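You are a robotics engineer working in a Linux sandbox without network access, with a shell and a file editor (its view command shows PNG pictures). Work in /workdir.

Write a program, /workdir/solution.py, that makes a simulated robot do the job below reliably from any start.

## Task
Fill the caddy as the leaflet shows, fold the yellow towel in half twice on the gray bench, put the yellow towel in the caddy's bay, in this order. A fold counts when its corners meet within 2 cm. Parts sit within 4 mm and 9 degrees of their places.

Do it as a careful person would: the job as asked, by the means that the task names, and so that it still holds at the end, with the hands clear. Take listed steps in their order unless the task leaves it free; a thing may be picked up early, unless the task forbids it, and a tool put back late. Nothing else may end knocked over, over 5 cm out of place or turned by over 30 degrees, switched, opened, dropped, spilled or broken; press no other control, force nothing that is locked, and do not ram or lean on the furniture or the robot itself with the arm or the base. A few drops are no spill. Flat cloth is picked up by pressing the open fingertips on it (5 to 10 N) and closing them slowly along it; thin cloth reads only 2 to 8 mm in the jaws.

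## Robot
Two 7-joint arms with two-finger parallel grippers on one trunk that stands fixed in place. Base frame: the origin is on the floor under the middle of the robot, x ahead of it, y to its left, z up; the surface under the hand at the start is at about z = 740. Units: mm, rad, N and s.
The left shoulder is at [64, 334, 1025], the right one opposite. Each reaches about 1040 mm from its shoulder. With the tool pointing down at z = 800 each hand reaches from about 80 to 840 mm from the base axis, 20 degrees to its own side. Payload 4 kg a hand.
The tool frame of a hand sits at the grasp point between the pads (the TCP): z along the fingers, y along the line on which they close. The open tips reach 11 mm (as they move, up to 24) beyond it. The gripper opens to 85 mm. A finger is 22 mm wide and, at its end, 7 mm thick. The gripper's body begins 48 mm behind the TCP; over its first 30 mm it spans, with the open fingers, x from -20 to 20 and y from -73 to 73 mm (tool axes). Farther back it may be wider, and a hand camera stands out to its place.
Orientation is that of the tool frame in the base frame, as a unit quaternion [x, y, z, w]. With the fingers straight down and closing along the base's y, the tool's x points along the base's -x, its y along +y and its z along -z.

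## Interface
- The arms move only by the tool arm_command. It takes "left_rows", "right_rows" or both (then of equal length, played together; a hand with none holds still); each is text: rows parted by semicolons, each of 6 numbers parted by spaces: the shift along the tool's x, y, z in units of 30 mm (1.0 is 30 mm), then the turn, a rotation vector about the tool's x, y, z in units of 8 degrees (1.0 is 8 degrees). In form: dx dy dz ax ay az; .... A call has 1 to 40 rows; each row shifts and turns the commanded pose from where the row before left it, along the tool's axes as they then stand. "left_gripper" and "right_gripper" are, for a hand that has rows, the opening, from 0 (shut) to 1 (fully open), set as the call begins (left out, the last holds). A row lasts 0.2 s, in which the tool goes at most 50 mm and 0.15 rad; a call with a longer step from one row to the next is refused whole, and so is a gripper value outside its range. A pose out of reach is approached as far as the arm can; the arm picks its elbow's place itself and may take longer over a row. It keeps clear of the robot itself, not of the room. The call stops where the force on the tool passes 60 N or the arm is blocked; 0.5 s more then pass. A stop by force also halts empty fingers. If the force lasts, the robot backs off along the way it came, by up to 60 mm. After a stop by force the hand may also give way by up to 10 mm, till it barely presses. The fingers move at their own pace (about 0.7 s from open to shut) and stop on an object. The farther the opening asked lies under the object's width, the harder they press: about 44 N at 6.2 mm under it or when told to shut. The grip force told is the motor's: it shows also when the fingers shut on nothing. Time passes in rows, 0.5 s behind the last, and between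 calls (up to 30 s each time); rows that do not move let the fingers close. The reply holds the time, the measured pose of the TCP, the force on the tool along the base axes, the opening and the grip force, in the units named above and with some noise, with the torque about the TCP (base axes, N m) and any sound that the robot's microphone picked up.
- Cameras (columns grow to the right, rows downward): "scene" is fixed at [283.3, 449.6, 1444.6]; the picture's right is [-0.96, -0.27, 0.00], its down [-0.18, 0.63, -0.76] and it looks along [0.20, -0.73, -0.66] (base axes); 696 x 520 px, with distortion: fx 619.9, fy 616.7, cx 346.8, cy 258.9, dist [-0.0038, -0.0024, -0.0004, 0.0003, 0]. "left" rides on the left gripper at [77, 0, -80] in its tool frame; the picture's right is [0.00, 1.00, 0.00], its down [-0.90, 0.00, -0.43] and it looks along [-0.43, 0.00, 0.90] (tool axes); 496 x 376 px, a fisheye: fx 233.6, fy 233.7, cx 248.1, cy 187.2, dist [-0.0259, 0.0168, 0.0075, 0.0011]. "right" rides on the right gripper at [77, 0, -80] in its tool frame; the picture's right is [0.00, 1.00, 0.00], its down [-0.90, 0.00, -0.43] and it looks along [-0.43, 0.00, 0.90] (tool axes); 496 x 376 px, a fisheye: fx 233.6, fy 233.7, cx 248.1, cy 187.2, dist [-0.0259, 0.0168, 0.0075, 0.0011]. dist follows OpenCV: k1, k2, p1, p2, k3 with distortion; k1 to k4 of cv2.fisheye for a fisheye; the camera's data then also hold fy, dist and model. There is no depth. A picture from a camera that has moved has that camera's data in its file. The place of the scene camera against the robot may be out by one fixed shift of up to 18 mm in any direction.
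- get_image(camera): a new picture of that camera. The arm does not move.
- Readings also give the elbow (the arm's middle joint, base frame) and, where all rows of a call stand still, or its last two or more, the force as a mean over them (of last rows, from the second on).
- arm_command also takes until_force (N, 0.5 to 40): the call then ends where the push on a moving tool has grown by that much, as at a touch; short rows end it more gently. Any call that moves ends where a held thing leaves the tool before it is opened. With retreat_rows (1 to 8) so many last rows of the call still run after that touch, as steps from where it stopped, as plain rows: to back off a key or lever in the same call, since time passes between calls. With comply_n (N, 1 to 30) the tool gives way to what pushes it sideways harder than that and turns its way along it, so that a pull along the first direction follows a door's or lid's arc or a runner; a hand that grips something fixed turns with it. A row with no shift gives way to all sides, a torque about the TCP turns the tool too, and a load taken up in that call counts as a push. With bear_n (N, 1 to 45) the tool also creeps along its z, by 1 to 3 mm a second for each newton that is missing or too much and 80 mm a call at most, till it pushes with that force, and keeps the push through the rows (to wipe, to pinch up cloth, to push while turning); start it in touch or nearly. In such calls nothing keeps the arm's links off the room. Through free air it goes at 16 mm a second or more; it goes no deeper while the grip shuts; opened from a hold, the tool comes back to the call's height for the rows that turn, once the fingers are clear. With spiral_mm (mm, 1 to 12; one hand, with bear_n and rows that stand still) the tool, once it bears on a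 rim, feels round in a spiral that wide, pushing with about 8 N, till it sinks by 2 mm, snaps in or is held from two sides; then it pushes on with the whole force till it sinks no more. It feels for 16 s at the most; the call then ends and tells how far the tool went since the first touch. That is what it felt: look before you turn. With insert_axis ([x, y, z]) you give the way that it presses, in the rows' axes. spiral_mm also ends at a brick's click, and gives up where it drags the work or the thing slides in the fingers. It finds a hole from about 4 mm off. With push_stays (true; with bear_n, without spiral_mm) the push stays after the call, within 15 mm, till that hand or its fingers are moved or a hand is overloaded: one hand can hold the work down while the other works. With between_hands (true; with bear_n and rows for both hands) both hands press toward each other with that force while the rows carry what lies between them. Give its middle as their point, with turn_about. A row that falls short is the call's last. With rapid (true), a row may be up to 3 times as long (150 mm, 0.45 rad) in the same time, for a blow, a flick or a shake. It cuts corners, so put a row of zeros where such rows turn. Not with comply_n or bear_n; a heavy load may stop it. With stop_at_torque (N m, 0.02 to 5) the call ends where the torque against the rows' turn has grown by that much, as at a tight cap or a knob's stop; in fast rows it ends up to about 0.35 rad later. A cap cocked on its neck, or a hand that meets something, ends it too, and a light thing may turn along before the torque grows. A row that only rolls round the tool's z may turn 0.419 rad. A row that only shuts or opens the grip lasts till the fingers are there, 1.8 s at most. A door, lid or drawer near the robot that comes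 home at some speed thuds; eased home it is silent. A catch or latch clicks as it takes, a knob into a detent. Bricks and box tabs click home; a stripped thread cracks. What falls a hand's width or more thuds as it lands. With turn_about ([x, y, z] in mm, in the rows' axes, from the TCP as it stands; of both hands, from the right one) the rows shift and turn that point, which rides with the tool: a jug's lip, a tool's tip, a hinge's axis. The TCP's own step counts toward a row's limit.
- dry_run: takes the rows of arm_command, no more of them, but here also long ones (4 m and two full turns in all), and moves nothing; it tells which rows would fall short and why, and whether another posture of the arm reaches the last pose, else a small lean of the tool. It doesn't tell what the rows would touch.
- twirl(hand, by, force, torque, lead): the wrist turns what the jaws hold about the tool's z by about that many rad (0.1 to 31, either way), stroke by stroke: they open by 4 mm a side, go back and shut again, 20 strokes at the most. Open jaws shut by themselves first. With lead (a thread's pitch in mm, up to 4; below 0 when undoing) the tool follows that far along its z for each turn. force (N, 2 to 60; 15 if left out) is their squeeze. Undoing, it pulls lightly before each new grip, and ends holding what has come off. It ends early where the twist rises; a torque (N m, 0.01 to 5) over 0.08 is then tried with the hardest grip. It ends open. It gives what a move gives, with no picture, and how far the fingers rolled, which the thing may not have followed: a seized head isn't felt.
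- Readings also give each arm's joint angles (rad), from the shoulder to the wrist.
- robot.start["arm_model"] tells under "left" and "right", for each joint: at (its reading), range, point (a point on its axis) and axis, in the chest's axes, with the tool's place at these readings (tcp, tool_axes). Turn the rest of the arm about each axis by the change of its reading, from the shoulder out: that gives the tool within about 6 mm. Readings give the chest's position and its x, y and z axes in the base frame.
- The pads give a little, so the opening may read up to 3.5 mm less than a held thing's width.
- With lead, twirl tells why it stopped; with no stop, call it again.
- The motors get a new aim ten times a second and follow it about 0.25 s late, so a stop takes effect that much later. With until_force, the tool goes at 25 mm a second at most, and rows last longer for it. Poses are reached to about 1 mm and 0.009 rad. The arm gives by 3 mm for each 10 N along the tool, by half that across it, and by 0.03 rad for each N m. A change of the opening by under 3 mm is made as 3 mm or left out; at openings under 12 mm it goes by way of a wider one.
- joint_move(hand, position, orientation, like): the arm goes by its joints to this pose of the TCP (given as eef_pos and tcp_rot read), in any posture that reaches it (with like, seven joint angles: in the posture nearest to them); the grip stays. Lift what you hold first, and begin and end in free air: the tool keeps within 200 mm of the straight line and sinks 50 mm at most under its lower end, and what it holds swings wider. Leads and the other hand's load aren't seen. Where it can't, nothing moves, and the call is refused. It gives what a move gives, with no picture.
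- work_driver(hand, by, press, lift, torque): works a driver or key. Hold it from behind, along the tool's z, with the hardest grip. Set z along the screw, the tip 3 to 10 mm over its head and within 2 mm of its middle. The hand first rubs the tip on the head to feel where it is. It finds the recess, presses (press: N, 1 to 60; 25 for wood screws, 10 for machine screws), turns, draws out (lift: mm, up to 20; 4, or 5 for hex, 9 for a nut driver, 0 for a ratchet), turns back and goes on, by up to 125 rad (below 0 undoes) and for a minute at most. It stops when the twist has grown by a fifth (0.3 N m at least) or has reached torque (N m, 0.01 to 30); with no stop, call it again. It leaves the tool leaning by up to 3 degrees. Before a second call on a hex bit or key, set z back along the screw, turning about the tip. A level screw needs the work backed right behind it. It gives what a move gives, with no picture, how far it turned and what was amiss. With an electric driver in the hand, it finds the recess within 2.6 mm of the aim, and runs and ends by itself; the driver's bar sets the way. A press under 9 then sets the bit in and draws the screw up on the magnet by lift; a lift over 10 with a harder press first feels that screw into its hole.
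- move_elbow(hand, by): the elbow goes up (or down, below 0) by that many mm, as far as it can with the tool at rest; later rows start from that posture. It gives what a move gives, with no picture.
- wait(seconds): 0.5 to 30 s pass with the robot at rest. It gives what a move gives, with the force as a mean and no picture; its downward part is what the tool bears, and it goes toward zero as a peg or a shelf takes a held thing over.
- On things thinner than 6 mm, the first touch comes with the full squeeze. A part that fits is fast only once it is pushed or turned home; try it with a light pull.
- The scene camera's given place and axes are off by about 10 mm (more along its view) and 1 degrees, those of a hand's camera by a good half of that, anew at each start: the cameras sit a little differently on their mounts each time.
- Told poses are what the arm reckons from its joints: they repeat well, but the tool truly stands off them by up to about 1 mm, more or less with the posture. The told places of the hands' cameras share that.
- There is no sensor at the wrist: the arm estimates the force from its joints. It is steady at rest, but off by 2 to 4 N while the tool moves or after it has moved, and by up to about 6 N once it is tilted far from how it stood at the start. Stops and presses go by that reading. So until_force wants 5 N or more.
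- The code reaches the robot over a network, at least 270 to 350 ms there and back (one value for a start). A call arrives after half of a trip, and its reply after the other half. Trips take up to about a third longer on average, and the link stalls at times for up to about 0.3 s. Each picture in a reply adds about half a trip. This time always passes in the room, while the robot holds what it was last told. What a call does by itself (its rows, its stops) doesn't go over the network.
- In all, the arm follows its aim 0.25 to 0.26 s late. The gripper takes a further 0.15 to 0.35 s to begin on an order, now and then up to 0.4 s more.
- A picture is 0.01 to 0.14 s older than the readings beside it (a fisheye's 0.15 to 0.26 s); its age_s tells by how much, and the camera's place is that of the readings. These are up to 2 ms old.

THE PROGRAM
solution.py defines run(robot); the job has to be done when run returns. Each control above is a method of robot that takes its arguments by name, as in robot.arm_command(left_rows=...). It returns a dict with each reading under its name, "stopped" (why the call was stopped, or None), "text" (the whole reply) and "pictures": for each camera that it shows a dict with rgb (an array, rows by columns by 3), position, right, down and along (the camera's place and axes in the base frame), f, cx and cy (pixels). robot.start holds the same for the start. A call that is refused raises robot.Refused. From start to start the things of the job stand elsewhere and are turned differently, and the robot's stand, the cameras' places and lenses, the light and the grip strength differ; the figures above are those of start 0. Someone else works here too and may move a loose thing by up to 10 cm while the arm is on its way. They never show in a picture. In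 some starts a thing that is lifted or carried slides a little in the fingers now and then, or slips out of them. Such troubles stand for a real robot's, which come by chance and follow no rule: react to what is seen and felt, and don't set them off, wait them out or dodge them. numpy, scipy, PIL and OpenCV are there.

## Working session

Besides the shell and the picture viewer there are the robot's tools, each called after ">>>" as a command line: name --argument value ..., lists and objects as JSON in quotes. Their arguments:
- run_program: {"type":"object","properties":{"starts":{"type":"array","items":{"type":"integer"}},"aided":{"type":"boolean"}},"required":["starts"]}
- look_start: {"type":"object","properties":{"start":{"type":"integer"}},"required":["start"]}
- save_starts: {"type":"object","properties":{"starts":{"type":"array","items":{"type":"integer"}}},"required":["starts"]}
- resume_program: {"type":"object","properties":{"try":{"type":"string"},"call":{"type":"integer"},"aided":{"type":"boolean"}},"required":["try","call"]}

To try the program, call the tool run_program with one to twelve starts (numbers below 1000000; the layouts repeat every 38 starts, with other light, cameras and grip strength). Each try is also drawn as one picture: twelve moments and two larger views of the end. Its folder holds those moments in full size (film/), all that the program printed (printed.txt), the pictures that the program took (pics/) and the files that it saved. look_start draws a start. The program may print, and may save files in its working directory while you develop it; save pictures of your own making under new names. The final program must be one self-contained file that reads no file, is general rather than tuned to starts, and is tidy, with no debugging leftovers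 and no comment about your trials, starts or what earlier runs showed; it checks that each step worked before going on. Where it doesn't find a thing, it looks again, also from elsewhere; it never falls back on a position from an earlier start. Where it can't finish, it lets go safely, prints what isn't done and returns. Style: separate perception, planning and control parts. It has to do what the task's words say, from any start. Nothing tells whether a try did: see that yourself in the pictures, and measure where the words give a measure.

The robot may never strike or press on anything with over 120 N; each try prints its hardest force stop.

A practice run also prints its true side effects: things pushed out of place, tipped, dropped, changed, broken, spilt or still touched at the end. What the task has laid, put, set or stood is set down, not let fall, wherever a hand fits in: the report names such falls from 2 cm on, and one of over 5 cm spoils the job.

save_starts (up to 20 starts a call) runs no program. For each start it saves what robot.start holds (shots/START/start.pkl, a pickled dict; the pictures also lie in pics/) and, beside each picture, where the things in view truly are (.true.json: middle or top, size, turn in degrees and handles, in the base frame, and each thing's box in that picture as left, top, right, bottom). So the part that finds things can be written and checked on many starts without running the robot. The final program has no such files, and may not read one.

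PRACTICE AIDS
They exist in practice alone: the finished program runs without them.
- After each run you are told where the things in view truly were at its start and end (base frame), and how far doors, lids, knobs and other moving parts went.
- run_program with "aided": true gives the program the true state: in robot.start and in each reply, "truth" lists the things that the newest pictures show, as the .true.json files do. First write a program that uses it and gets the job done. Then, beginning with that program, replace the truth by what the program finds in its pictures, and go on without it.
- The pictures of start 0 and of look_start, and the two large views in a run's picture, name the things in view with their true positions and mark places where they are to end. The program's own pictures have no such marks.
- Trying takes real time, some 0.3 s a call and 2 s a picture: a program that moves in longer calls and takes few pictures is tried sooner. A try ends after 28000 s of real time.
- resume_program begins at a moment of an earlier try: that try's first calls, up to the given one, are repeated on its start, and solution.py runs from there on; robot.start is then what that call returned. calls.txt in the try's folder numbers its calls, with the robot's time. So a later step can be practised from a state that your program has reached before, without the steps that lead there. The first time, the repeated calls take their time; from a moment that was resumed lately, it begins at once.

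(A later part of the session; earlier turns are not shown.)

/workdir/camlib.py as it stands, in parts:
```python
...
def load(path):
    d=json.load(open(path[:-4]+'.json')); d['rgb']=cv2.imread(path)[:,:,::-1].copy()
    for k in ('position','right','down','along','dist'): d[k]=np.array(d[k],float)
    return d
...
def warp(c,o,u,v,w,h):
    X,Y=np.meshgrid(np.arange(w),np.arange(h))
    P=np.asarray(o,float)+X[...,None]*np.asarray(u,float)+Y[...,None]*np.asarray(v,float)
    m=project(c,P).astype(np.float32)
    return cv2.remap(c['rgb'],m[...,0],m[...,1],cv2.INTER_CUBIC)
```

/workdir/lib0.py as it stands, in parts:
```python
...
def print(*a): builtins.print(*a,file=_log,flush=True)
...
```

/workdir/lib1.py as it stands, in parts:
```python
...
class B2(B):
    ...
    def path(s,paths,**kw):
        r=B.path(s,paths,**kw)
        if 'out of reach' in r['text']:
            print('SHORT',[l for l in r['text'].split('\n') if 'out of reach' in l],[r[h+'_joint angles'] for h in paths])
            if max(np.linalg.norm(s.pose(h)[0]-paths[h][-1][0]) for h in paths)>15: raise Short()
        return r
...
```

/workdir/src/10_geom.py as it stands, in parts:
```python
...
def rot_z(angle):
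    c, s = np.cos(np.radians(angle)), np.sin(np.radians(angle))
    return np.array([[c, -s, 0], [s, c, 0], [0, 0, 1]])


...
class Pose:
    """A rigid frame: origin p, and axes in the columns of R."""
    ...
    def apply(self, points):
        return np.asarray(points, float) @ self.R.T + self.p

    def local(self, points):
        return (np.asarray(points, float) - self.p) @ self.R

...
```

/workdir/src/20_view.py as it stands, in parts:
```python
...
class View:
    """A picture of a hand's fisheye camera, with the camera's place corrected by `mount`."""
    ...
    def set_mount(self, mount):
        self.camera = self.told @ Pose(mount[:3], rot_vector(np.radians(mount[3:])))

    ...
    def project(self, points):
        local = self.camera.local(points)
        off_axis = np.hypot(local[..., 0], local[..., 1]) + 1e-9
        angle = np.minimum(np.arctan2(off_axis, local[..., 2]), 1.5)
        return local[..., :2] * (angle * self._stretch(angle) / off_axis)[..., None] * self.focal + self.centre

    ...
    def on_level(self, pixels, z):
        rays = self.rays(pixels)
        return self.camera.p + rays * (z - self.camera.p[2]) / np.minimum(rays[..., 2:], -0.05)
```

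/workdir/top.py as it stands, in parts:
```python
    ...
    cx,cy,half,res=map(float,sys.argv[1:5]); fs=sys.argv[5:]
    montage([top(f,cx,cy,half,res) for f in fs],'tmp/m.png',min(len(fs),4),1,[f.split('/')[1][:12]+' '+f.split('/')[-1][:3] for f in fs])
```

>>> run_program --starts '[0,2,4,8,9,13,18,21,26,29,30,31]' --aided true

```text
start 0: the program ran to its end; ended at 72 s after 42 calls; force stops 0; side effects: none; picture: runs/011_start0/film.png
truly, at the start (base frame, mm): green caddy middle [531.0, -200.0, 755.0], turned -89.0 degrees; bamboo rib middle [602.0, -442.0, 776.0], turned -92.0 degrees; blue rib middle [645.0, -443.0, 776.0], turned -92.0 degrees; red rib middle [559.0, -440.0, 776.0], turned -92.0 degrees; slip jar middle [326.0, -307.0, 765.0], turned -103.0 degrees; texture roller middle [591.0, -332.0, 765.0], turned 53.0 degrees; round stamp middle [414.0, -411.0, 775.0], turned -64.0 degrees; square stamp middle [420.0, -358.0, 775.0], turned -173.0 degrees; slip brush middle [371.0, -392.0, 819.0], turned -92.0 degrees; yellow towel middle [590.0, 35.0, 759.0], its own corners [[549.0, 31.0, 741.0], [504.0, 102.0, 760.0], [660.0, 35.0, 741.0], [636.0, -60.0, 741.0]], 27% lying open; gray bench top [685.0, -120.0, 740.0], turned -90.0 degrees; caddy's bay top [586.0, -199.0, 746.0], turned -89.0 degrees; drying board middle [504.0, -437.0, 754.0], turned -92.0 degrees
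truly, at the end (base frame, mm): green caddy middle [531.0, -200.0, 755.0], turned -89.0 degrees; bamboo rib middle [602.0, -442.0, 776.0], turned -92.0 degrees; blue rib middle [645.0, -443.0, 776.0], turned -92.0 degrees; red rib middle [559.0, -440.0, 776.0], turned -92.0 degrees; slip jar middle [326.0, -307.0, 765.0], turned -103.0 degrees; texture roller middle [591.0, -332.0, 765.0], turned 53.0 degrees; round stamp middle [414.0, -411.0, 775.0], turned -64.0 degrees; square stamp middle [420.0, -358.0, 775.0], turned -173.0 degrees; slip brush middle [371.0, -392.0, 819.0], turned -92.0 degrees; yellow towel middle [590.0, 35.0, 759.0], its own corners [[549.0, 31.0, 741.0], [504.0, 102.0, 760.0], [660.0, 35.0, 741.0], [636.0, -60.0, 741.0]], 27% lying open; gray bench top [685.0, -120.0, 740.0], turned -90.0 degrees; caddy's bay top [586.0, -199.0, 746.0], turned -89.0 degrees; drying board middle [504.0, -437.0, 754.0], turned -92.0 degrees; throwing kit leaflet middle [847.0, -129.0, 873.0], turned -89.0 degrees

start 2: the program ran to its end; ended at 43 s after 23 calls; force stops 0; side effects: none; picture: runs/011_start2/film.png
truly, at the start (base frame, mm): green caddy middle [509.0, -322.0, 755.0], turned -93.0 degrees; bamboo rib middle [528.0, -603.0, 776.0], turned -91.0 degrees; blue rib middle [571.0, -604.0, 776.0], turned -91.0 degrees; red rib middle [485.0, -602.0, 776.0], turned -91.0 degrees; slip jar middle [398.0, -530.0, 774.0], turned 70.0 degrees; texture roller middle [430.0, -728.0, 750.0], turned 176.0 degrees; round stamp middle [313.0, -622.0, 775.0], turned -105.0 degrees; square stamp middle [322.0, -672.0, 775.0], turned 59.0 degrees; slip brush middle [296.0, -559.0, 819.0], turned -91.0 degrees; yellow towel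 middle [471.0, -54.0, 758.0], its own corners [[407.0, -60.0, 741.0], [398.0, 22.0, 767.0], [542.0, -51.0, 741.0], [497.0, -152.0, 742.0]], 27% lying open; gray bench top [635.0, -270.0, 740.0], turned -90.0 degrees; caddy's bay top [564.0, -325.0, 746.0], turned -93.0 degrees; drying board middle [430.0, -601.0, 754.0], turned -91.0 degrees; throwing kit leaflet middle [824.0, -253.0, 873.0], turned -80.0 degrees
truly, at the end (base frame, mm): green caddy middle [509.0, -322.0, 755.0], turned -93.0 degrees; bamboo rib middle [528.0, -603.0, 776.0], turned -91.0 degrees; blue rib middle [571.0, -604.0, 776.0], turned -91.0 degrees; red rib middle [485.0, -602.0, 776.0], turned -91.0 degrees; slip jar middle [398.0, -530.0, 774.0], turned 70.0 degrees; texture roller middle [430.0, -728.0, 750.0], turned 176.0 degrees; round stamp middle [313.0, -622.0, 775.0], turned -105.0 degrees; square stamp middle [322.0, -672.0, 775.0], turned 59.0 degrees; slip brush middle [296.0, -559.0, 819.0], turned -91.0 degrees; yellow towel middle [471.0, -54.0, 758.0], its own corners [[407.0, -60.0, 741.0], [398.0, 22.0, 767.0], [542.0, -51.0, 741.0], [497.0, -152.0, 742.0]], 27% lying open; gray bench top [635.0, -270.0, 740.0], turned -90.0 degrees; caddy's bay top [564.0, -325.0, 746.0], turned -93.0 degrees; throwing kit leaflet middle [824.0, -253.0, 873.0], turned -80.0 degrees; drying board middle [430.0, -601.0, 754.0], turned -91.0 degrees

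start 4: the program ran to its end; ended at 45 s after 23 calls; force stops 0; side effects: none; picture: runs/011_start4/film.png
truly, at the start (base frame, mm): green caddy middle [421.0, -172.0, 755.0], turned -93.0 degrees; bamboo rib middle [493.0, -430.0, 776.0], turned -90.0 degrees; blue rib middle [536.0, -430.0, 776.0], turned -90.0 degrees; red rib middle [450.0, -430.0, 776.0], turned -90.0 degrees; slip jar middle [610.0, -544.0, 765.0], turned -40.0 degrees; texture roller middle [338.0, -433.0, 782.0], turned -72.0 degrees; round stamp middle [201.0, -505.0, 766.0], turned -175.0 degrees; square stamp middle [376.0, -558.0, 766.0], turned -91.0 degrees; slip brush middle [260.0, -390.0, 819.0], turned -90.0 degrees; yellow towel middle [418.0, 70.0, 758.0], its own corners [[377.0, 66.0, 741.0], [337.0, 136.0, 762.0], [471.0, 75.0, 741.0], [470.0, -30.0, 741.0]], 26% lying open; gray bench top [585.0, -120.0, 740.0], turned -90.0 degrees; caddy's bay top [476.0, -175.0, 746.0], turned -93.0 degrees; drying board middle [395.0, -430.0, 754.0], turned -90.0 degrees; throwing kit leaflet middle [769.0, -122.0, 873.0], turned -96.0 degrees
truly, at the end (base frame, mm): green caddy middle [421.0, -172.0, 755.0], turned -93.0 degrees; bamboo rib middle [493.0, -430.0, 776.0], turned -90.0 degrees; blue rib middle [536.0, -430.0, 776.0], turned -90.0 degrees; red rib middle [450.0, -430.0, 776.0], turned -90.0 degrees; slip jar middle [610.0, -544.0, 765.0], turned -40.0 degrees; texture roller middle [338.0, -433.0, 782.0], turned -72.0 degrees; round stamp middle [201.0, -505.0, 766.0], turned -175.0 degrees; square stamp middle [376.0, -558.0, 766.0], turned -91.0 degrees; slip brush middle [260.0, -390.0, 819.0], turned -90.0 degrees; yellow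 towel middle [418.0, 70.0, 758.0], its own corners [[377.0, 66.0, 741.0], [337.0, 136.0, 762.0], [471.0, 75.0, 741.0], [470.0, -30.0, 741.0]], 26% lying open; gray bench top [585.0, -120.0, 740.0], turned -90.0 degrees; caddy's bay top [476.0, -175.0, 746.0], turned -93.0 degrees; throwing kit leaflet middle [769.0, -122.0, 873.0], turned -96.0 degrees; drying board middle [395.0, -430.0, 754.0], turned -90.0 degrees

start 8: the program ran to its end; ended at 44 s after 23 calls; force stops 0; side effects: none; picture: runs/011_start8/film.png
truly, at the start (base frame, mm): green caddy middle [664.0, -323.0, 755.0], turned -96.0 degrees; bamboo rib middle [702.0, -582.0, 776.0], turned -95.0 degrees; blue rib middle [745.0, -586.0, 776.0], turned -95.0 degrees; red rib middle [659.0, -579.0, 776.0], turned -95.0 degrees; slip jar middle [617.0, -509.0, 774.0], turned -156.0 degrees; texture roller middle [545.0, -725.0, 773.0], turned 30.0 degrees; round stamp middle [440.0, -435.0, 766.0], turned -101.0 degrees; square stamp middle [445.0, -612.0, 775.0], turned -180.0 degrees; slip brush middle [473.0, -524.0, 819.0], turned -95.0 degrees; yellow towel middle [696.0, -34.0, 759.0], its own corners [[652.0, -42.0, 741.0], [618.0, 41.0, 757.0], [743.0, -54.0, 768.0], [746.0, -127.0, 741.0]], 24% lying open; gray bench top [785.0, -270.0, 740.0], turned -90.0 degrees; caddy's bay top [719.0, -329.0, 746.0], turned -96.0 degrees; drying board middle [604.0, -574.0, 754.0], turned -95.0 degrees
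truly, at the end (base frame, mm): green caddy middle [664.0, -323.0, 755.0], turned -96.0 degrees; bamboo rib middle [702.0, -582.0, 776.0], turned -95.0 degrees; blue rib middle [745.0, -586.0, 776.0], turned -95.0 degrees; red rib middle [659.0, -579.0, 776.0], turned -95.0 degrees; slip jar middle [617.0, -509.0, 774.0], turned -156.0 degrees; texture roller middle [545.0, -725.0, 773.0], turned 30.0 degrees; round stamp middle [440.0, -435.0, 766.0], turned -101.0 degrees; square stamp middle [445.0, -612.0, 775.0], turned -180.0 degrees; slip brush middle [473.0, -524.0, 819.0], turned -95.0 degrees; yellow towel middle [696.0, -34.0, 759.0], its own corners [[652.0, -42.0, 741.0], [618.0, 41.0, 757.0], [743.0, -54.0, 768.0], [746.0, -127.0, 741.0]], 24% lying open; gray bench top [785.0, -270.0, 740.0], turned -90.0 degrees; caddy's bay top [719.0, -329.0, 746.0], turned -96.0 degrees; throwing kit leaflet middle [956.0, -262.0, 873.0], turned -89.0 degrees; drying board middle [604.0, -574.0, 754.0], turned -95.0 degrees

start 9: the program ran to its end; ended at 43 s after 23 calls; force stops 0; side effects: none; picture: runs/011_start9/film.png
truly, at the start (base frame, mm): green caddy middle [516.0, -207.0, 755.0], turned -80.0 degrees; bamboo rib middle [606.0, -515.0, 776.0], turned -91.0 degrees; blue rib middle [649.0, -516.0, 776.0], turned -91.0 degrees; red rib middle [563.0, -515.0, 776.0], turned -91.0 degrees; slip jar middle [550.0, -646.0, 758.0], turned 4.0 degrees; texture roller middle [377.0, -394.0, 750.0], turned -3.0 degrees; round stamp middle [425.0, -748.0, 766.0], turned -22.0 degrees; square stamp middle [434.0, -556.0, 775.0], turned 45.0 degrees; slip brush middle [374.0, -471.0, 819.0], turned -91.0 degrees; yellow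 towel middle [600.0, -42.0, 764.0], its own corners [[554.0, -84.0, 741.0], [513.0, -1.0, 757.0], [659.0, -23.0, 741.0], [675.0, -113.0, 746.0]], 23% lying open; gray bench top [685.0, -220.0, 740.0], turned -90.0 degrees; caddy's bay top [570.0, -197.0, 746.0], turned -80.0 degrees; drying board middle [508.0, -514.0, 754.0], turned -91.0 degrees; throwing kit leaflet middle [875.0, -238.0, 873.0], turned -84.0 degrees
truly, at the end (base frame, mm): green caddy middle [516.0, -207.0, 755.0], turned -80.0 degrees; bamboo rib middle [606.0, -515.0, 776.0], turned -91.0 degrees; blue rib middle [649.0, -516.0, 776.0], turned -91.0 degrees; red rib middle [563.0, -515.0, 776.0], turned -91.0 degrees; slip jar middle [550.0, -646.0, 758.0], turned 4.0 degrees; texture roller middle [377.0, -394.0, 750.0], turned -3.0 degrees; round stamp middle [425.0, -748.0, 766.0], turned -22.0 degrees; square stamp middle [434.0, -556.0, 775.0], turned 45.0 degrees; slip brush middle [374.0, -471.0, 819.0], turned -91.0 degrees; yellow towel middle [600.0, -42.0, 764.0], its own corners [[554.0, -84.0, 741.0], [513.0, -1.0, 757.0], [659.0, -23.0, 741.0], [675.0, -113.0, 746.0]], 23% lying open; gray bench top [685.0, -220.0, 740.0], turned -90.0 degrees; caddy's bay top [570.0, -197.0, 746.0], turned -80.0 degrees; throwing kit leaflet middle [875.0, -238.0, 873.0], turned -84.0 degrees; drying board middle [508.0, -514.0, 754.0], turned -91.0 degrees

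start 13: the program ran to its end; ended at 46 s after 23 calls; force stops 0; side effects: none; picture: runs/011_start13/film.png
truly, at the start (base frame, mm): green caddy middle [468.0, -142.0, 755.0], turned -96.0 degrees; bamboo rib middle [507.0, -459.0, 776.0], turned -87.0 degrees; blue rib middle [550.0, -456.0, 776.0], turned -87.0 degrees; red rib middle [464.0, -461.0, 776.0], turned -87.0 degrees; slip jar middle [387.0, -637.0, 765.0], turned -160.0 degrees; texture roller middle [451.0, -534.0, 782.0], turned 81.0 degrees; round stamp middle [347.0, -484.0, 775.0], turned 49.0 degrees; square stamp middle [298.0, -587.0, 766.0], turned 34.0 degrees; slip brush middle [272.0, -431.0, 819.0], turned -87.0 degrees; yellow towel middle [404.0, 46.0, 763.0], its own corners [[374.0, 42.0, 741.0], [319.0, 97.0, 764.0], [468.0, 55.0, 741.0], [474.0, -35.0, 743.0]], 23% lying open; gray bench top [585.0, -170.0, 740.0], turned -90.0 degrees; caddy's bay top [523.0, -148.0, 746.0], turned -96.0 degrees; drying board middle [409.0, -464.0, 754.0], turned -87.0 degrees; throwing kit leaflet middle [783.0, -175.0, 873.0], turned -83.0 degrees
truly, at the end (base frame, mm): green caddy middle [468.0, -142.0, 755.0], turned -96.0 degrees; bamboo rib middle [507.0, -459.0, 776.0], turned -87.0 degrees; blue rib middle [550.0, -456.0, 776.0], turned -87.0 degrees; red rib middle [464.0, -461.0, 776.0], turned -87.0 degrees; slip jar middle [387.0, -637.0, 765.0], turned -160.0 degrees; texture roller middle [451.0, -534.0, 782.0], turned 81.0 degrees; round stamp middle [347.0, -484.0, 775.0], turned 49.0 degrees; square stamp middle [298.0, -587.0, 766.0], turned 34.0 degrees; slip brush middle [272.0, -431.0, 819.0], turned -87.0 degrees; yellow towel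 middle [404.0, 46.0, 763.0], its own corners [[374.0, 42.0, 741.0], [319.0, 97.0, 764.0], [468.0, 55.0, 741.0], [474.0, -35.0, 743.0]], 23% lying open; gray bench top [585.0, -170.0, 740.0], turned -90.0 degrees; caddy's bay top [523.0, -148.0, 746.0], turned -96.0 degrees; throwing kit leaflet middle [783.0, -175.0, 873.0], turned -83.0 degrees; drying board middle [409.0, -464.0, 754.0], turned -87.0 degrees

start 18: the program ran to its end; ended at 44 s after 23 calls; force stops 0; side effects: none; picture: runs/011_start18/film.png
truly, at the start (base frame, mm): green caddy middle [623.0, -326.0, 755.0], turned -99.0 degrees; bamboo rib middle [649.0, -584.0, 776.0], turned -94.0 degrees; blue rib middle [692.0, -587.0, 776.0], turned -94.0 degrees; red rib middle [606.0, -582.0, 776.0], turned -94.0 degrees; slip jar middle [422.0, -718.0, 765.0], turned -177.0 degrees; texture roller middle [568.0, -633.0, 782.0], turned -119.0 degrees; round stamp middle [617.0, -722.0, 752.0], turned -91.0 degrees; square stamp middle [538.0, -546.0, 775.0], turned 61.0 degrees; slip brush middle [419.0, -529.0, 819.0], turned -94.0 degrees; yellow towel middle [584.0, -125.0, 759.0], its own corners [[549.0, -172.0, 741.0], [487.0, -104.0, 762.0], [653.0, -59.0, 741.0], [688.0, -171.0, 741.0]], 25% lying open; gray bench top [735.0, -270.0, 740.0], turned -90.0 degrees; caddy's bay top [677.0, -335.0, 746.0], turned -99.0 degrees; drying board middle [551.0, -578.0, 754.0], turned -94.0 degrees
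truly, at the end (base frame, mm): green caddy middle [623.0, -326.0, 755.0], turned -99.0 degrees; bamboo rib middle [649.0, -584.0, 776.0], turned -94.0 degrees; blue rib middle [692.0, -587.0, 776.0], turned -94.0 degrees; red rib middle [606.0, -582.0, 776.0], turned -94.0 degrees; slip jar middle [422.0, -718.0, 765.0], turned -177.0 degrees; texture roller middle [568.0, -633.0, 782.0], turned -119.0 degrees; round stamp middle [617.0, -722.0, 752.0], turned -91.0 degrees; square stamp middle [538.0, -546.0, 775.0], turned 61.0 degrees; slip brush middle [419.0, -529.0, 819.0], turned -94.0 degrees; yellow towel middle [584.0, -125.0, 759.0], its own corners [[549.0, -172.0, 741.0], [487.0, -104.0, 762.0], [653.0, -59.0, 741.0], [688.0, -171.0, 741.0]], 25% lying open; gray bench top [735.0, -270.0, 740.0], turned -90.0 degrees; caddy's bay top [677.0, -335.0, 746.0], turned -99.0 degrees; throwing kit leaflet middle [919.0, -285.0, 873.0], turned -92.0 degrees; drying board middle [551.0, -578.0, 754.0], turned -94.0 degrees

start 21: the program ran to its end; ended at 46 s after 23 calls; force stops 0; side effects: none; picture: runs/011_start21/film.png
truly, at the start (base frame, mm): green caddy middle [605.0, -115.0, 755.0], turned -77.0 degrees; bamboo rib middle [693.0, -430.0, 776.0], turned -90.0 degrees; blue rib middle [736.0, -430.0, 776.0], turned -90.0 degrees; red rib middle [650.0, -430.0, 776.0], turned -90.0 degrees; slip jar middle [862.0, -429.0, 765.0], turned 119.0 degrees; texture roller middle [502.0, -296.0, 773.0], turned -137.0 degrees; round stamp middle [661.0, -352.0, 775.0], turned 56.0 degrees; square stamp middle [520.0, -491.0, 775.0], turned -45.0 degrees; slip brush middle [460.0, -390.0, 819.0], turned -90.0 degrees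; yellow towel middle [662.0, 122.0, 759.0], its own corners [[611.0, 113.0, 741.0], [595.0, 196.0, 766.0], [720.0, 105.0, 741.0], [671.0, 22.0, 741.0]], 22% lying open; caddy's bay top [659.0, -102.0, 746.0], turned -77.0 degrees; drying board middle [595.0, -430.0, 754.0], turned -90.0 degrees
truly, at the end (base frame, mm): green caddy middle [605.0, -115.0, 755.0], turned -77.0 degrees; bamboo rib middle [693.0, -430.0, 776.0], turned -90.0 degrees; blue rib middle [736.0, -430.0, 776.0], turned -90.0 degrees; red rib middle [650.0, -430.0, 776.0], turned -90.0 degrees; slip jar middle [862.0, -429.0, 765.0], turned 119.0 degrees; texture roller middle [502.0, -296.0, 773.0], turned -137.0 degrees; round stamp middle [661.0, -352.0, 775.0], turned 56.0 degrees; square stamp middle [520.0, -491.0, 775.0], turned -45.0 degrees; slip brush middle [460.0, -390.0, 819.0], turned -90.0 degrees; yellow towel middle [662.0, 122.0, 759.0], its own corners [[611.0, 113.0, 741.0], [595.0, 196.0, 766.0], [720.0, 105.0, 741.0], [671.0, 22.0, 741.0]], 22% lying open; gray bench top [785.0, -120.0, 740.0], turned -90.0 degrees; caddy's bay top [659.0, -102.0, 746.0], turned -77.0 degrees; throwing kit leaflet middle [939.0, -112.0, 873.0], turned -94.0 degrees; drying board middle [595.0, -430.0, 754.0], turned -90.0 degrees

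start 26: the program ran to its end; ended at 44 s after 23 calls; force stops 0; side effects: none; picture: runs/011_start26/film.png
truly, at the start (base frame, mm): green caddy middle [486.0, -245.0, 755.0], turned -100.0 degrees; bamboo rib middle [583.0, -525.0, 776.0], turned -89.0 degrees; blue rib middle [626.0, -525.0, 776.0], turned -89.0 degrees; red rib middle [540.0, -526.0, 776.0], turned -89.0 degrees; slip jar middle [345.0, -688.0, 765.0], turned -81.0 degrees; texture roller middle [478.0, -640.0, 773.0], turned -114.0 degrees; round stamp middle [506.0, -720.0, 766.0], turned 131.0 degrees; square stamp middle [649.0, -384.0, 751.0], turned -172.0 degrees; slip brush middle [350.0, -489.0, 819.0], turned -89.0 degrees; yellow towel middle [494.0, -75.0, 764.0], its own corners [[465.0, -58.0, 741.0], [440.0, -6.0, 767.0], [536.0, -45.0, 742.0], [529.0, -178.0, 774.0]], 21% lying open; gray bench top [685.0, -220.0, 740.0], turned -90.0 degrees; caddy's bay top [540.0, -254.0, 746.0], turned -100.0 degrees; drying board middle [485.0, -527.0, 754.0], turned -89.0 degrees
truly, at the end (base frame, mm): green caddy middle [486.0, -245.0, 755.0], turned -100.0 degrees; bamboo rib middle [583.0, -525.0, 776.0], turned -89.0 degrees; blue rib middle [626.0, -525.0, 776.0], turned -89.0 degrees; red rib middle [540.0, -526.0, 776.0], turned -89.0 degrees; slip jar middle [345.0, -688.0, 765.0], turned -81.0 degrees; texture roller middle [478.0, -640.0, 773.0], turned -114.0 degrees; round stamp middle [506.0, -720.0, 766.0], turned 131.0 degrees; square stamp middle [649.0, -384.0, 751.0], turned -172.0 degrees; slip brush middle [350.0, -489.0, 819.0], turned -89.0 degrees; yellow towel middle [494.0, -75.0, 764.0], its own corners [[465.0, -58.0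, 741.0], [440.0, -6.0, 767.0], [536.0, -45.0, 742.0], [529.0, -178.0, 774.0]], 21% lying open; gray bench top [685.0, -220.0, 740.0], turned -90.0 degrees; caddy's bay top [540.0, -254.0, 746.0], turned -100.0 degrees; throwing kit leaflet middle [836.0, -212.0, 873.0], turned -106.0 degrees; drying board middle [485.0, -527.0, 754.0], turned -89.0 degrees

start 29: the program ran to its end; ended at 43 s after 23 calls; force stops 0; side effects: none; picture: runs/011_start29/film.png
truly, at the start (base frame, mm): green caddy middle [567.0, -318.0, 755.0], turned -116.0 degrees; bamboo rib middle [645.0, -627.0, 776.0], turned -90.0 degrees; blue rib middle [688.0, -627.0, 776.0], turned -90.0 degrees; red rib middle [602.0, -628.0, 776.0], turned -90.0 degrees; slip jar middle [687.0, -754.0, 765.0], turned 57.0 degrees; texture roller middle [440.0, -809.0, 773.0], turned -88.0 degrees; round stamp middle [481.0, -757.0, 766.0], turned -131.0 degrees; square stamp middle [556.0, -750.0, 766.0], turned 15.0 degrees; slip brush middle [412.0, -589.0, 819.0], turned -90.0 degrees; yellow towel middle [582.0, -112.0, 758.0], its own corners [[531.0, -104.0, 741.0], [510.0, -28.0, 764.0], [615.0, -115.0, 741.0], [567.0, -177.0, 742.0]], 24% lying open; gray bench top [735.0, -320.0, 740.0], turned -90.0 degrees; caddy's bay top [617.0, -341.0, 746.0], turned -116.0 degrees; drying board middle [547.0, -628.0, 754.0], turned -90.0 degrees
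truly, at the end (base frame, mm): green caddy middle [567.0, -318.0, 755.0], turned -116.0 degrees; bamboo rib middle [645.0, -627.0, 776.0], turned -90.0 degrees; blue rib middle [688.0, -627.0, 776.0], turned -90.0 degrees; red rib middle [602.0, -628.0, 776.0], turned -90.0 degrees; slip jar middle [687.0, -754.0, 765.0], turned 57.0 degrees; texture roller middle [440.0, -809.0, 773.0], turned -88.0 degrees; round stamp middle [481.0, -757.0, 766.0], turned -131.0 degrees; square stamp middle [556.0, -750.0, 766.0], turned 15.0 degrees; slip brush middle [412.0, -589.0, 819.0], turned -90.0 degrees; yellow towel middle [582.0, -112.0, 758.0], its own corners [[531.0, -104.0, 741.0], [510.0, -28.0, 764.0], [615.0, -115.0, 741.0], [567.0, -177.0, 742.0]], 24% lying open; gray bench top [735.0, -320.0, 740.0], turned -90.0 degrees; caddy's bay top [617.0, -341.0, 746.0], turned -116.0 degrees; throwing kit leaflet middle [891.0, -307.0, 873.0], turned -89.0 degrees; drying board middle [547.0, -628.0, 754.0], turned -90.0 degrees

start 30: the program ran to its end; ended at 44 s after 23 calls; force stops 0; side effects: none; picture: runs/011_start30/film.png
truly, at the start (base frame, mm): green caddy middle [510.0, -322.0, 755.0], turned -90.0 degrees; bamboo rib middle [593.0, -630.0, 776.0], turned -90.0 degrees; blue rib middle [636.0, -630.0, 776.0], turned -90.0 degrees; red rib middle [550.0, -630.0, 776.0], turned -90.0 degrees; slip jar middle [517.0, -709.0, 774.0], turned 100.0 degrees; texture roller middle [365.0, -495.0, 773.0], turned 3.0 degrees; round stamp middle [383.0, -781.0, 766.0], turned -100.0 degrees; square stamp middle [611.0, -502.0, 751.0], turned 95.0 degrees; slip brush middle [360.0, -590.0, 819.0], turned -90.0 degrees;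 yellow towel middle [549.0, -197.0, 769.0], its own corners [[480.0, -211.0, 741.0], [477.0, -128.0, 752.0], [592.0, -208.0, 741.0], [522.0, -290.0, 751.0]], 26% lying open; gray bench top [685.0, -320.0, 740.0], turned -90.0 degrees; caddy's bay top [565.0, -322.0, 746.0], turned -90.0 degrees; drying board middle [495.0, -630.0, 754.0], turned -90.0 degrees
truly, at the end (base frame, mm): green caddy middle [510.0, -322.0, 755.0], turned -90.0 degrees; bamboo rib middle [593.0, -630.0, 776.0], turned -90.0 degrees; blue rib middle [636.0, -630.0, 776.0], turned -90.0 degrees; red rib middle [550.0, -630.0, 776.0], turned -90.0 degrees; slip jar middle [517.0, -709.0, 774.0], turned 100.0 degrees; texture roller middle [365.0, -495.0, 773.0], turned 3.0 degrees; round stamp middle [383.0, -781.0, 766.0], turned -100.0 degrees; square stamp middle [611.0, -502.0, 751.0], turned 95.0 degrees; slip brush middle [360.0, -590.0, 819.0], turned -90.0 degrees; yellow towel middle [549.0, -197.0, 769.0], its own corners [[480.0, -211.0, 741.0], [477.0, -128.0, 752.0], [592.0, -208.0, 741.0], [522.0, -290.0, 751.0]], 26% lying open; gray bench top [685.0, -320.0, 740.0], turned -90.0 degrees; caddy's bay top [565.0, -322.0, 746.0], turned -90.0 degrees; throwing kit leaflet middle [838.0, -349.0, 873.0], turned -90.0 degrees; drying board middle [495.0, -630.0, 754.0], turned -90.0 degrees

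start 31: the program ran to its end; ended at 45 s after 23 calls; force stops 0; side effects: none; picture: runs/011_start31/film.png
truly, at the start (base frame, mm): green caddy middle [423.0, -220.0, 755.0], turned -80.0 degrees; bamboo rib middle [505.0, -544.0, 776.0], turned -86.0 degrees; blue rib middle [548.0, -541.0, 776.0], turned -86.0 degrees; red rib middle [462.0, -547.0, 776.0], turned -86.0 degrees; slip jar middle [480.0, -683.0, 758.0], turned 9.0 degrees; texture roller middle [717.0, -555.0, 773.0], turned -173.0 degrees; round stamp middle [541.0, -466.0, 775.0], turned -26.0 degrees; square stamp middle [198.0, -506.0, 766.0], turned -170.0 degrees; slip brush middle [270.0, -521.0, 819.0], turned -86.0 degrees; yellow towel middle [405.0, 1.0, 761.0], its own corners [[376.0, -6.0, 741.0], [318.0, 50.0, 767.0], [482.0, 25.0, 742.0], [468.0, -82.0, 741.0]], 24% lying open; gray bench top [585.0, -220.0, 740.0], turned -90.0 degrees; caddy's bay top [477.0, -211.0, 746.0], turned -80.0 degrees; drying board middle [407.0, -551.0, 754.0], turned -86.0 degrees
truly, at the end (base frame, mm): green caddy middle [423.0, -220.0, 755.0], turned -80.0 degrees; bamboo rib middle [505.0, -544.0, 776.0], turned -86.0 degrees; blue rib middle [548.0, -541.0, 776.0], turned -86.0 degrees; red rib middle [462.0, -547.0, 776.0], turned -86.0 degrees; slip jar middle [480.0, -683.0, 758.0], turned 9.0 degrees; texture roller middle [717.0, -555.0, 773.0], turned -173.0 degrees; round stamp middle [541.0, -466.0, 775.0], turned -26.0 degrees; square stamp middle [198.0, -506.0, 766.0], turned -170.0 degrees; slip brush middle [270.0, -521.0, 819.0], turned -86.0 degrees; yellow towel middle [405.0, 1.0, 761.0], its own corners [[376.0, -6.0, 741.0], [318.0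, 50.0, 767.0], [482.0, 25.0, 742.0], [468.0, -82.0, 741.0]], 24% lying open; gray bench top [585.0, -220.0, 740.0], turned -90.0 degrees; caddy's bay top [477.0, -211.0, 746.0], turned -80.0 degrees; throwing kit leaflet middle [776.0, -205.0, 873.0], turned -100.0 degrees; drying board middle [407.0, -551.0, 754.0], turned -86.0 degrees
```

```bash
cd /workdir; for d in runs/011_*; do echo $d $(grep -c 'joint' $d/log.txt) $(grep -c skip $d/log.txt) $(grep '  #' $d/log.txt | tail -1 | cut -c1-30); done; cat runs/011_start4/log.txt | grep -v img | cut -c1-200
```

```text
runs/011_start0 0 0 #41 arm_c t71.7 r93 r[ 520.3
runs/011_start13 0 0 #22 arm_c t44.9 r60 r[ 536.7
runs/011_start18 0 0 #22 arm_c t43.6 r53 r[ 687.
runs/011_start2 0 0 #22 arm_c t42.4 r53 r[ 586.1
runs/011_start21 0 0 #22 arm_c t45.2 r57 r[ 736.9
runs/011_start26 0 0 #22 arm_c t43.0 r53 r[ 637.
runs/011_start29 0 0 #22 arm_c t42.3 r52 r[ 685.8
runs/011_start30 0 0 #22 arm_c t43.0 r53 r[ 636.3
runs/011_start31 0 0 #22 arm_c t44.5 r59 r[ 536.5
runs/011_start4 0 0 #22 arm_c t44.5 r56 r[ 537.2
runs/011_start8 0 0 #22 arm_c t43.6 r54 r[ 736.6
runs/011_start9 0 0 #22 arm_c t42.6 r51 r[ 636.8
  #1 arm_c t4.7 r4 l[ 420.1  260.5 1079.1] F[-1.9  0.5  0.4] w85.1 q[ 0.5  1.6 -0.1  1.4  0.4]  
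  #2 arm_c t10.5 r9 r[ 304.  -663.1 1048.7] F[ 0.7  2.3 -1.5] w85.1 q[ 0.2  1.6 -0.1  1.3  1.2]  
  #4 arm_c t14.2 r15 r[ 598.8 -661.9 1040. ] F[ 1.2 -0.7 -2.5] w85.1 q[ 0.1  0.8 -0.2  1.5  0.8]  
  #6 arm_c t17.9 r20 r[ 598.8 -359.4 1036.4] F[ 0.   0.1 -0.8] w85.1 q[ 0.1  1.3 -0.1  1.2  0.3]  
  #8 arm_c t20.8 r24 r[ 304.2 -363.9 1050. ] F[ 1.1 -0.9 -1. ] w85.1 q[0.1 2.  0.  1.3 0.3]  
  #10 arm_c t23.6 r28 r[ 293.3 -166.7 1010.7] F[-0.1  0.9 -0.5] w85.1 q[-0.4  2.   0.   1.2 -0.6]  
  #12 arm_c t27.7 r33 r[ 325.5 -121.1  910. ] F[-0.1  0.6 -1.7] w85.1 q[-0.2  2.1  0.1  0.8 -2.3]  
  #14 arm_c t30.8 r38 r[ 259.7 -102.4  888.5] F[-0.2  0.4 -1.7] w85.1 q[-0.3  2.1  0.6  0.9 -2.4]  
  #16 arm_c t33.9 r42 r[ 270.9 -166.5  850.1] F[-0.4 -0.5 -1.4] w85.1 q[-0.8  2.3  0.5  0.6 -1.2]  
  #18 arm_c t37.0 r45 r[ 336.  -154.1  941.1] F[-2.4  1.7 -1.6] w85.1 q[-1.   1.7  0.5  1.5 -0.3]  
  #20 arm_c t40.0 r51 r[ 324.8 -212.3  910.4] F[-0.7  0.3 -1.8] w85.1 q[-1.4  2.2  0.7  1.   0.4]  
  #22 arm_c t44.5 r56 r[ 537.2 -119.9  948.7] F[-0.5 -2.8 -2.8] w85.1 q[-0.8  2.2  1.8  0.9 -2.3]  
```

```bash
cd /workdir; ls runs/011_start0/pics | grep png | tr '\n' ' '; python3 - <<'E'
from camlib import *
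import pickle,glob
rec=pickle.load(open('runs/011_start0/rec.pkl','rb'))
fs=sorted(glob.glob('runs/011_start0/pics/*_left.png'))[1:]
out=[]
for f in fs:
    c=load(f); im=warp(c,[520+130,-150,900+260],[-0.7,0,0],[0,0,-0.7],372,430)[:,:,::-1].copy()
    im=np.clip((im/255.)**0.6*255,0,255).astype(np.uint8)
    for x in range(-120,121,20):
        u=int((130-x)/0.7); cv2.line(im,(u,0),(u,8),(0,0,255)); cv2.putText(im,str(x),(u-10,20),0,0.3,(0,0,255))
    for z in range(-20,241,20):
        v=int((260-z)/0.7); cv2.line(im,(0,v),(372,v),(0,200,255) if z%100 else (0,0,255)) if z%40==0 or z%100==0 else None; cv2.putText(im,str(z),(2,v-2),0,0.3,(0,0,255))
    out.append(im)
cv2.imwrite('tmp/m.png',np.hstack(out))
E
```

```text
000_left.png 000_right.png 000_scene.png 004_right.png 006_right.png 009_right.png 011_right.png 014_right.png 016_right.png 019_right.png 021_right.png 024_right.png 026_right.png 029_right.png 033_left.png 035_left.png 038_left.png 041_left.png 043_right.png 045_right.png 048_right.png 050_right.png 052_right.png 
```

View /workdir/tmp/m.png

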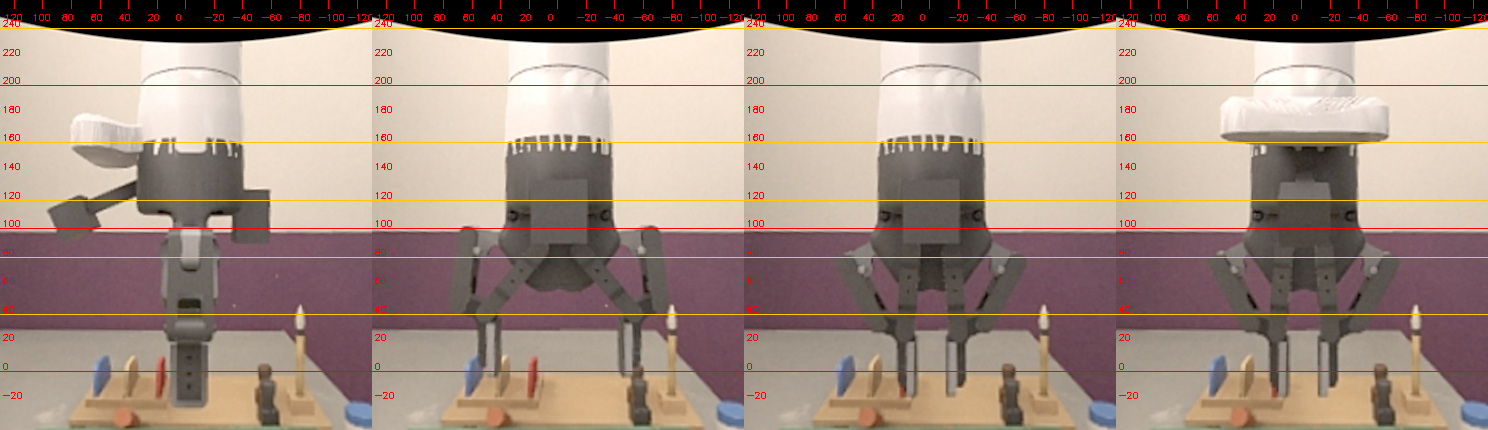

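```bash
cd /workdir; cat > dev.py <<'E'
import glob,pickle,json,sys,os
_src=''.join(open(f).read() for f in sorted(glob.glob('/workdir/src/[0-8]*.py')))
exec(compile(_src,'src','exec'))
np.set_printoptions(precision=1,suppress=True,linewidth=170)
def loadpic(path):
    d=json.load(open(path[:-4]+'.json')); d['rgb']=cv2.imread(path)[:,:,::-1].copy(); return d
def pics(run,cam=''):
    fs=sorted(glob.glob(f'/workdir/runs/{run}/pics/*{cam}.png'),key=lambda x:int(x.split('/')[-1].split('_')[0]))
    return [f for f in fs if not f.split('/')[-1].startswith('000')]
def views(run,cam='',mount=np.zeros(6)): return [View(loadpic(f),mount) for f in pics(run,cam)]
def recs(run): return pickle.load(open(f'/workdir/runs/{run}/rec.pkl','rb'))
def truth0(i):
    T={}
    for c in ('scene','left','right'):
        for t in json.load(open(f'/workdir/shots/{i%38}/pics/000_{c}.true.json'))['things']: T[t['name']]=t
    return T
def plane(v,P,x0,x1,y0,y1,res,z=0):
    X,Y=np.meshgrid(np.arange(x1,x0,-res),np.arange(y1,y0,-res),indexing='ij')
    m=v.project(P.apply(np.stack([X,Y,0*X+z],-1))).astype(np.float32)
    return cv2.remap(v.rgb,m[...,0],m[...,1],cv2.INTER_CUBIC)
def show(ims,cols,scale=1,labels=None,path='/workdir/tmp/m.png'):
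    h=max(i.shape[0] for i in ims); w=max(i.shape[1] for i in ims); rows=-(-len(ims)//cols)
    M=np.zeros((rows*h,cols*w,3),np.uint8)
    for k,i in enumerate(ims):
        if i.ndim==2: i=np.dstack([i]*3)
        M[k//cols*h:k//cols*h+i.shape[0],k%cols*w:k%cols*w+i.shape[1]]=i[:,:,::-1]
    M=cv2.resize(M,None,fx=scale,fy=scale,interpolation=cv2.INTER_AREA if scale<1 else cv2.INTER_CUBIC)
    for k,l in enumerate(labels or []): cv2.putText(M,str(l),(int(k%cols*w*scale)+3,int(k//cols*h*scale)+13),0,0.45,(0,255,255),1)
    cv2.imwrite(path,M)
def caddy_true(i):
    t=truth0(i)['green caddy']; return Pose([*t['centre'][:2],740],rot_z(t['yaw']+90))
E
python3 - <<'E'
from dev import *
ims=[]
for i in (30,9):
    vs=views(f'011_start{i}'); P=caddy_true(i)
    for k in (7,5):
        im=plane(vs[k],P,-170,-20,-120,120,0.35,28).copy()
        for x in range(-160,-20,20): cv2.putText(im,str(x),(0,int((-20-x)/.35)+3),0,0.35,(255,255,255))
        for y in range(-100,120,20): cv2.putText(im,str(y),(int((120-y)/.35)-8,425),0,0.35,(255,255,255))
        ims.append(im)
show(ims,2)
E
```

```text
(no output)
```

View /workdir/tmp/m.png

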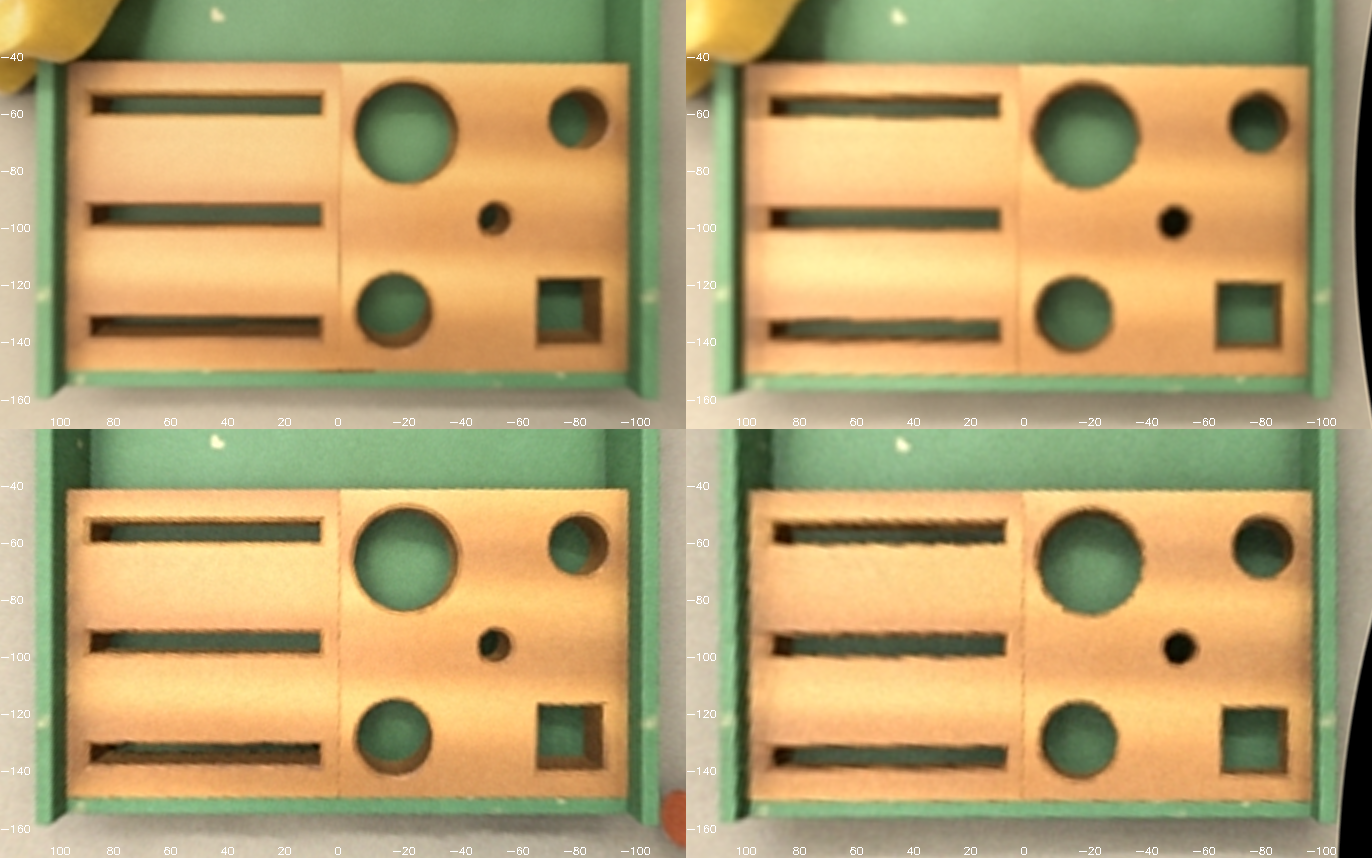

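```bash
cd /workdir; cat > tmp/geo.py <<'E'
import sys; sys.path.insert(0,'/workdir')
from dev import *
# x,y,halfx,halfy,round
H=np.array([[-58,46,3.8,41,0],[-96,46,3.8,41,0],[-134,46,3.8,41,0],[-67,-23,18,18,1],[-63,-83,10.5,10.5,1],[-129,-19,13.5,13.5,1],[-130,-80,11.5,11.5,0],[-97,-54,6,6,1]],float)
def contour(H):
    P=[];N=[];K=[]
    for k,(x,y,a,b,r) in enumerate(H):
        if r:
            t=np.linspace(0,2*np.pi,20,endpoint=False); n=np.c_[np.cos(t),np.sin(t)]; p=n*a
        else:
            p=[];n=[]
            for s in (1,-1):
                for u in np.linspace(-0.75,0.75,10 if b>20 else 5): p.append([s*a,u*b]); n.append([s,0])
                for u in np.linspace(-0.6,0.6,5) if a>5 else (-0.2,0.2): p.append([u*a,s*b]); n.append([0,s])
            p=np.array(p);n=np.array(n)
        P.append(p+[x,y]);N.append(n);K+=[k]*len(p)
    return np.vstack(P),np.vstack(N),np.array(K)
def sample(v,img,pts):
    m=v.project(pts).astype(np.float32); return cv2.remap(img,m[...,0],m[...,1],cv2.INTER_CUBIC)
def edges(v,C,H,z,reach):
    P,N,K=contour(H); s=np.arange(-reach,reach+.01,0.25)
    pts=P[:,None]+N[:,None]*s[None,:,None]; pts=np.dstack([pts,np.full(pts.shape[:2],z)])
    img=v.rgb[...,0].astype(np.float32); prof=sample(v,img,C.apply(pts))
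    g=cv2.GaussianBlur(np.gradient(prof,axis=1),(0,1),2.0)
    i=np.clip(g.argmax(1),1,len(s)-2); r=np.arange(len(i)); a,b,c=g[r,i-1],g[r,i],g[r,i+1]
    off=s[i]+0.25*np.clip(0.5*(a-c)/(a-2*b+c-1e-9),-1,1)
    ok=(b>2)&(np.abs(off)<reach-0.3)
    q=P+N*off[:,None]
    return v.project(C.apply(np.c_[q,np.full(len(q),z)]))[ok],ok
def coarse(v,C,H,z):
    im=plane(v,C,-190,0,-140,140,1,z)[...,0].astype(np.float32)
    T=np.ones((104,196),np.float32)
    for x,y,a,b,r in H:
        X,Y=np.meshgrid(np.arange(-44,-148,-1),np.arange(98,-98,-1),indexing='ij')
        T[(np.hypot(X-x,Y-y)<a) if r else ((abs(X-x)<a)&(abs(Y-y)<b))]=0
    m=cv2.matchTemplate(im,T,cv2.TM_CCOEFF_NORMED); i,j=np.unravel_index(m.argmax(),m.shape)
    return C@Pose([44-i,42-j,0]),m.max()
res=[]
for st in (0,2,4,8,9,13,18,21,26,29,30,31):
    vs=views(f'011_start{st}')[4:10]; C0=caddy_true(st); z=25.
    Cs=[coarse(v,C0,H,z) for v in vs]
    obs=[edges(v,c[0],H,z,2.5) for v,c in zip(vs,Cs)]
    x=np.r_[np.zeros(9),z,H[:,:4].ravel()]
    def unpack(x):
        h=H.copy(); h[:,:4]=x[10:].reshape(-1,4); return x[:6],C0@Pose([x[6],x[7],0],rot_z(x[8])),x[9],h
    def resid(x,split=False):
        m,C,z,h=unpack(x); P,N,K=contour(h); out=[]
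        for v,(uv,ok) in zip(vs,obs):
            v.set_mount(m); q=C.local(v.on_level(uv,740+z))[:,:2]; out.append(((q-P[ok])*N[ok]).sum(1))
        if split: return out
        return np.concatenate(out+[x[6:8]*3,[(h[0,1]-h[2,1])*10],(h[:,:4]-H[:,:4]).ravel()*0.01])
    for it in range(3):
        x=least_squares(resid,x,loss='soft_l1',f_scale=0.3).x
        m,C,z,h=unpack(x); resid(x)
        obs=[edges(v,C,h,z,2.0) for v in vs]
    print(st,np.round([c[1] for c in Cs],2).tolist(),'mount',np.round(m,2).tolist(),'yaw %.2f z %.2f'%(x[8],z),np.round([np.median(abs(r))*1.48 for r in resid(x,True)],2).tolist())
    res.append(h)
res=np.array(res); np.set_printoptions(precision=2)
print(res.mean(0)); print((res-res[:,:].mean(1,keepdims=True)).std(0)[:,:2].T); print(res[:,:,:2].mean(1).std(0))
E
python3 tmp/geo.py
```

```text
Traceback (most recent call last):
  File "/workdir/tmp/geo.py", line 53, in <module>
    x=least_squares(resid,x,loss='soft_l1',f_scale=0.3).x
      ~~~~~~~~~~~~~^^^^^^^^^^^^^^^^^^^^^^^^^^^^^^^^^^^^
  File "/workdir/tmp/geo.py", line 49, in resid
    v.set_mount(m); q=C.local(v.on_level(uv,740+z))[:,:2]; out.append(((q-P[ok])*N[ok]).sum(1))
                                                                          ~^^^^
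IndexError: boolean index did not match indexed array along axis 0; size of axis is 170 but size of corresponding boolean axis is 172
```

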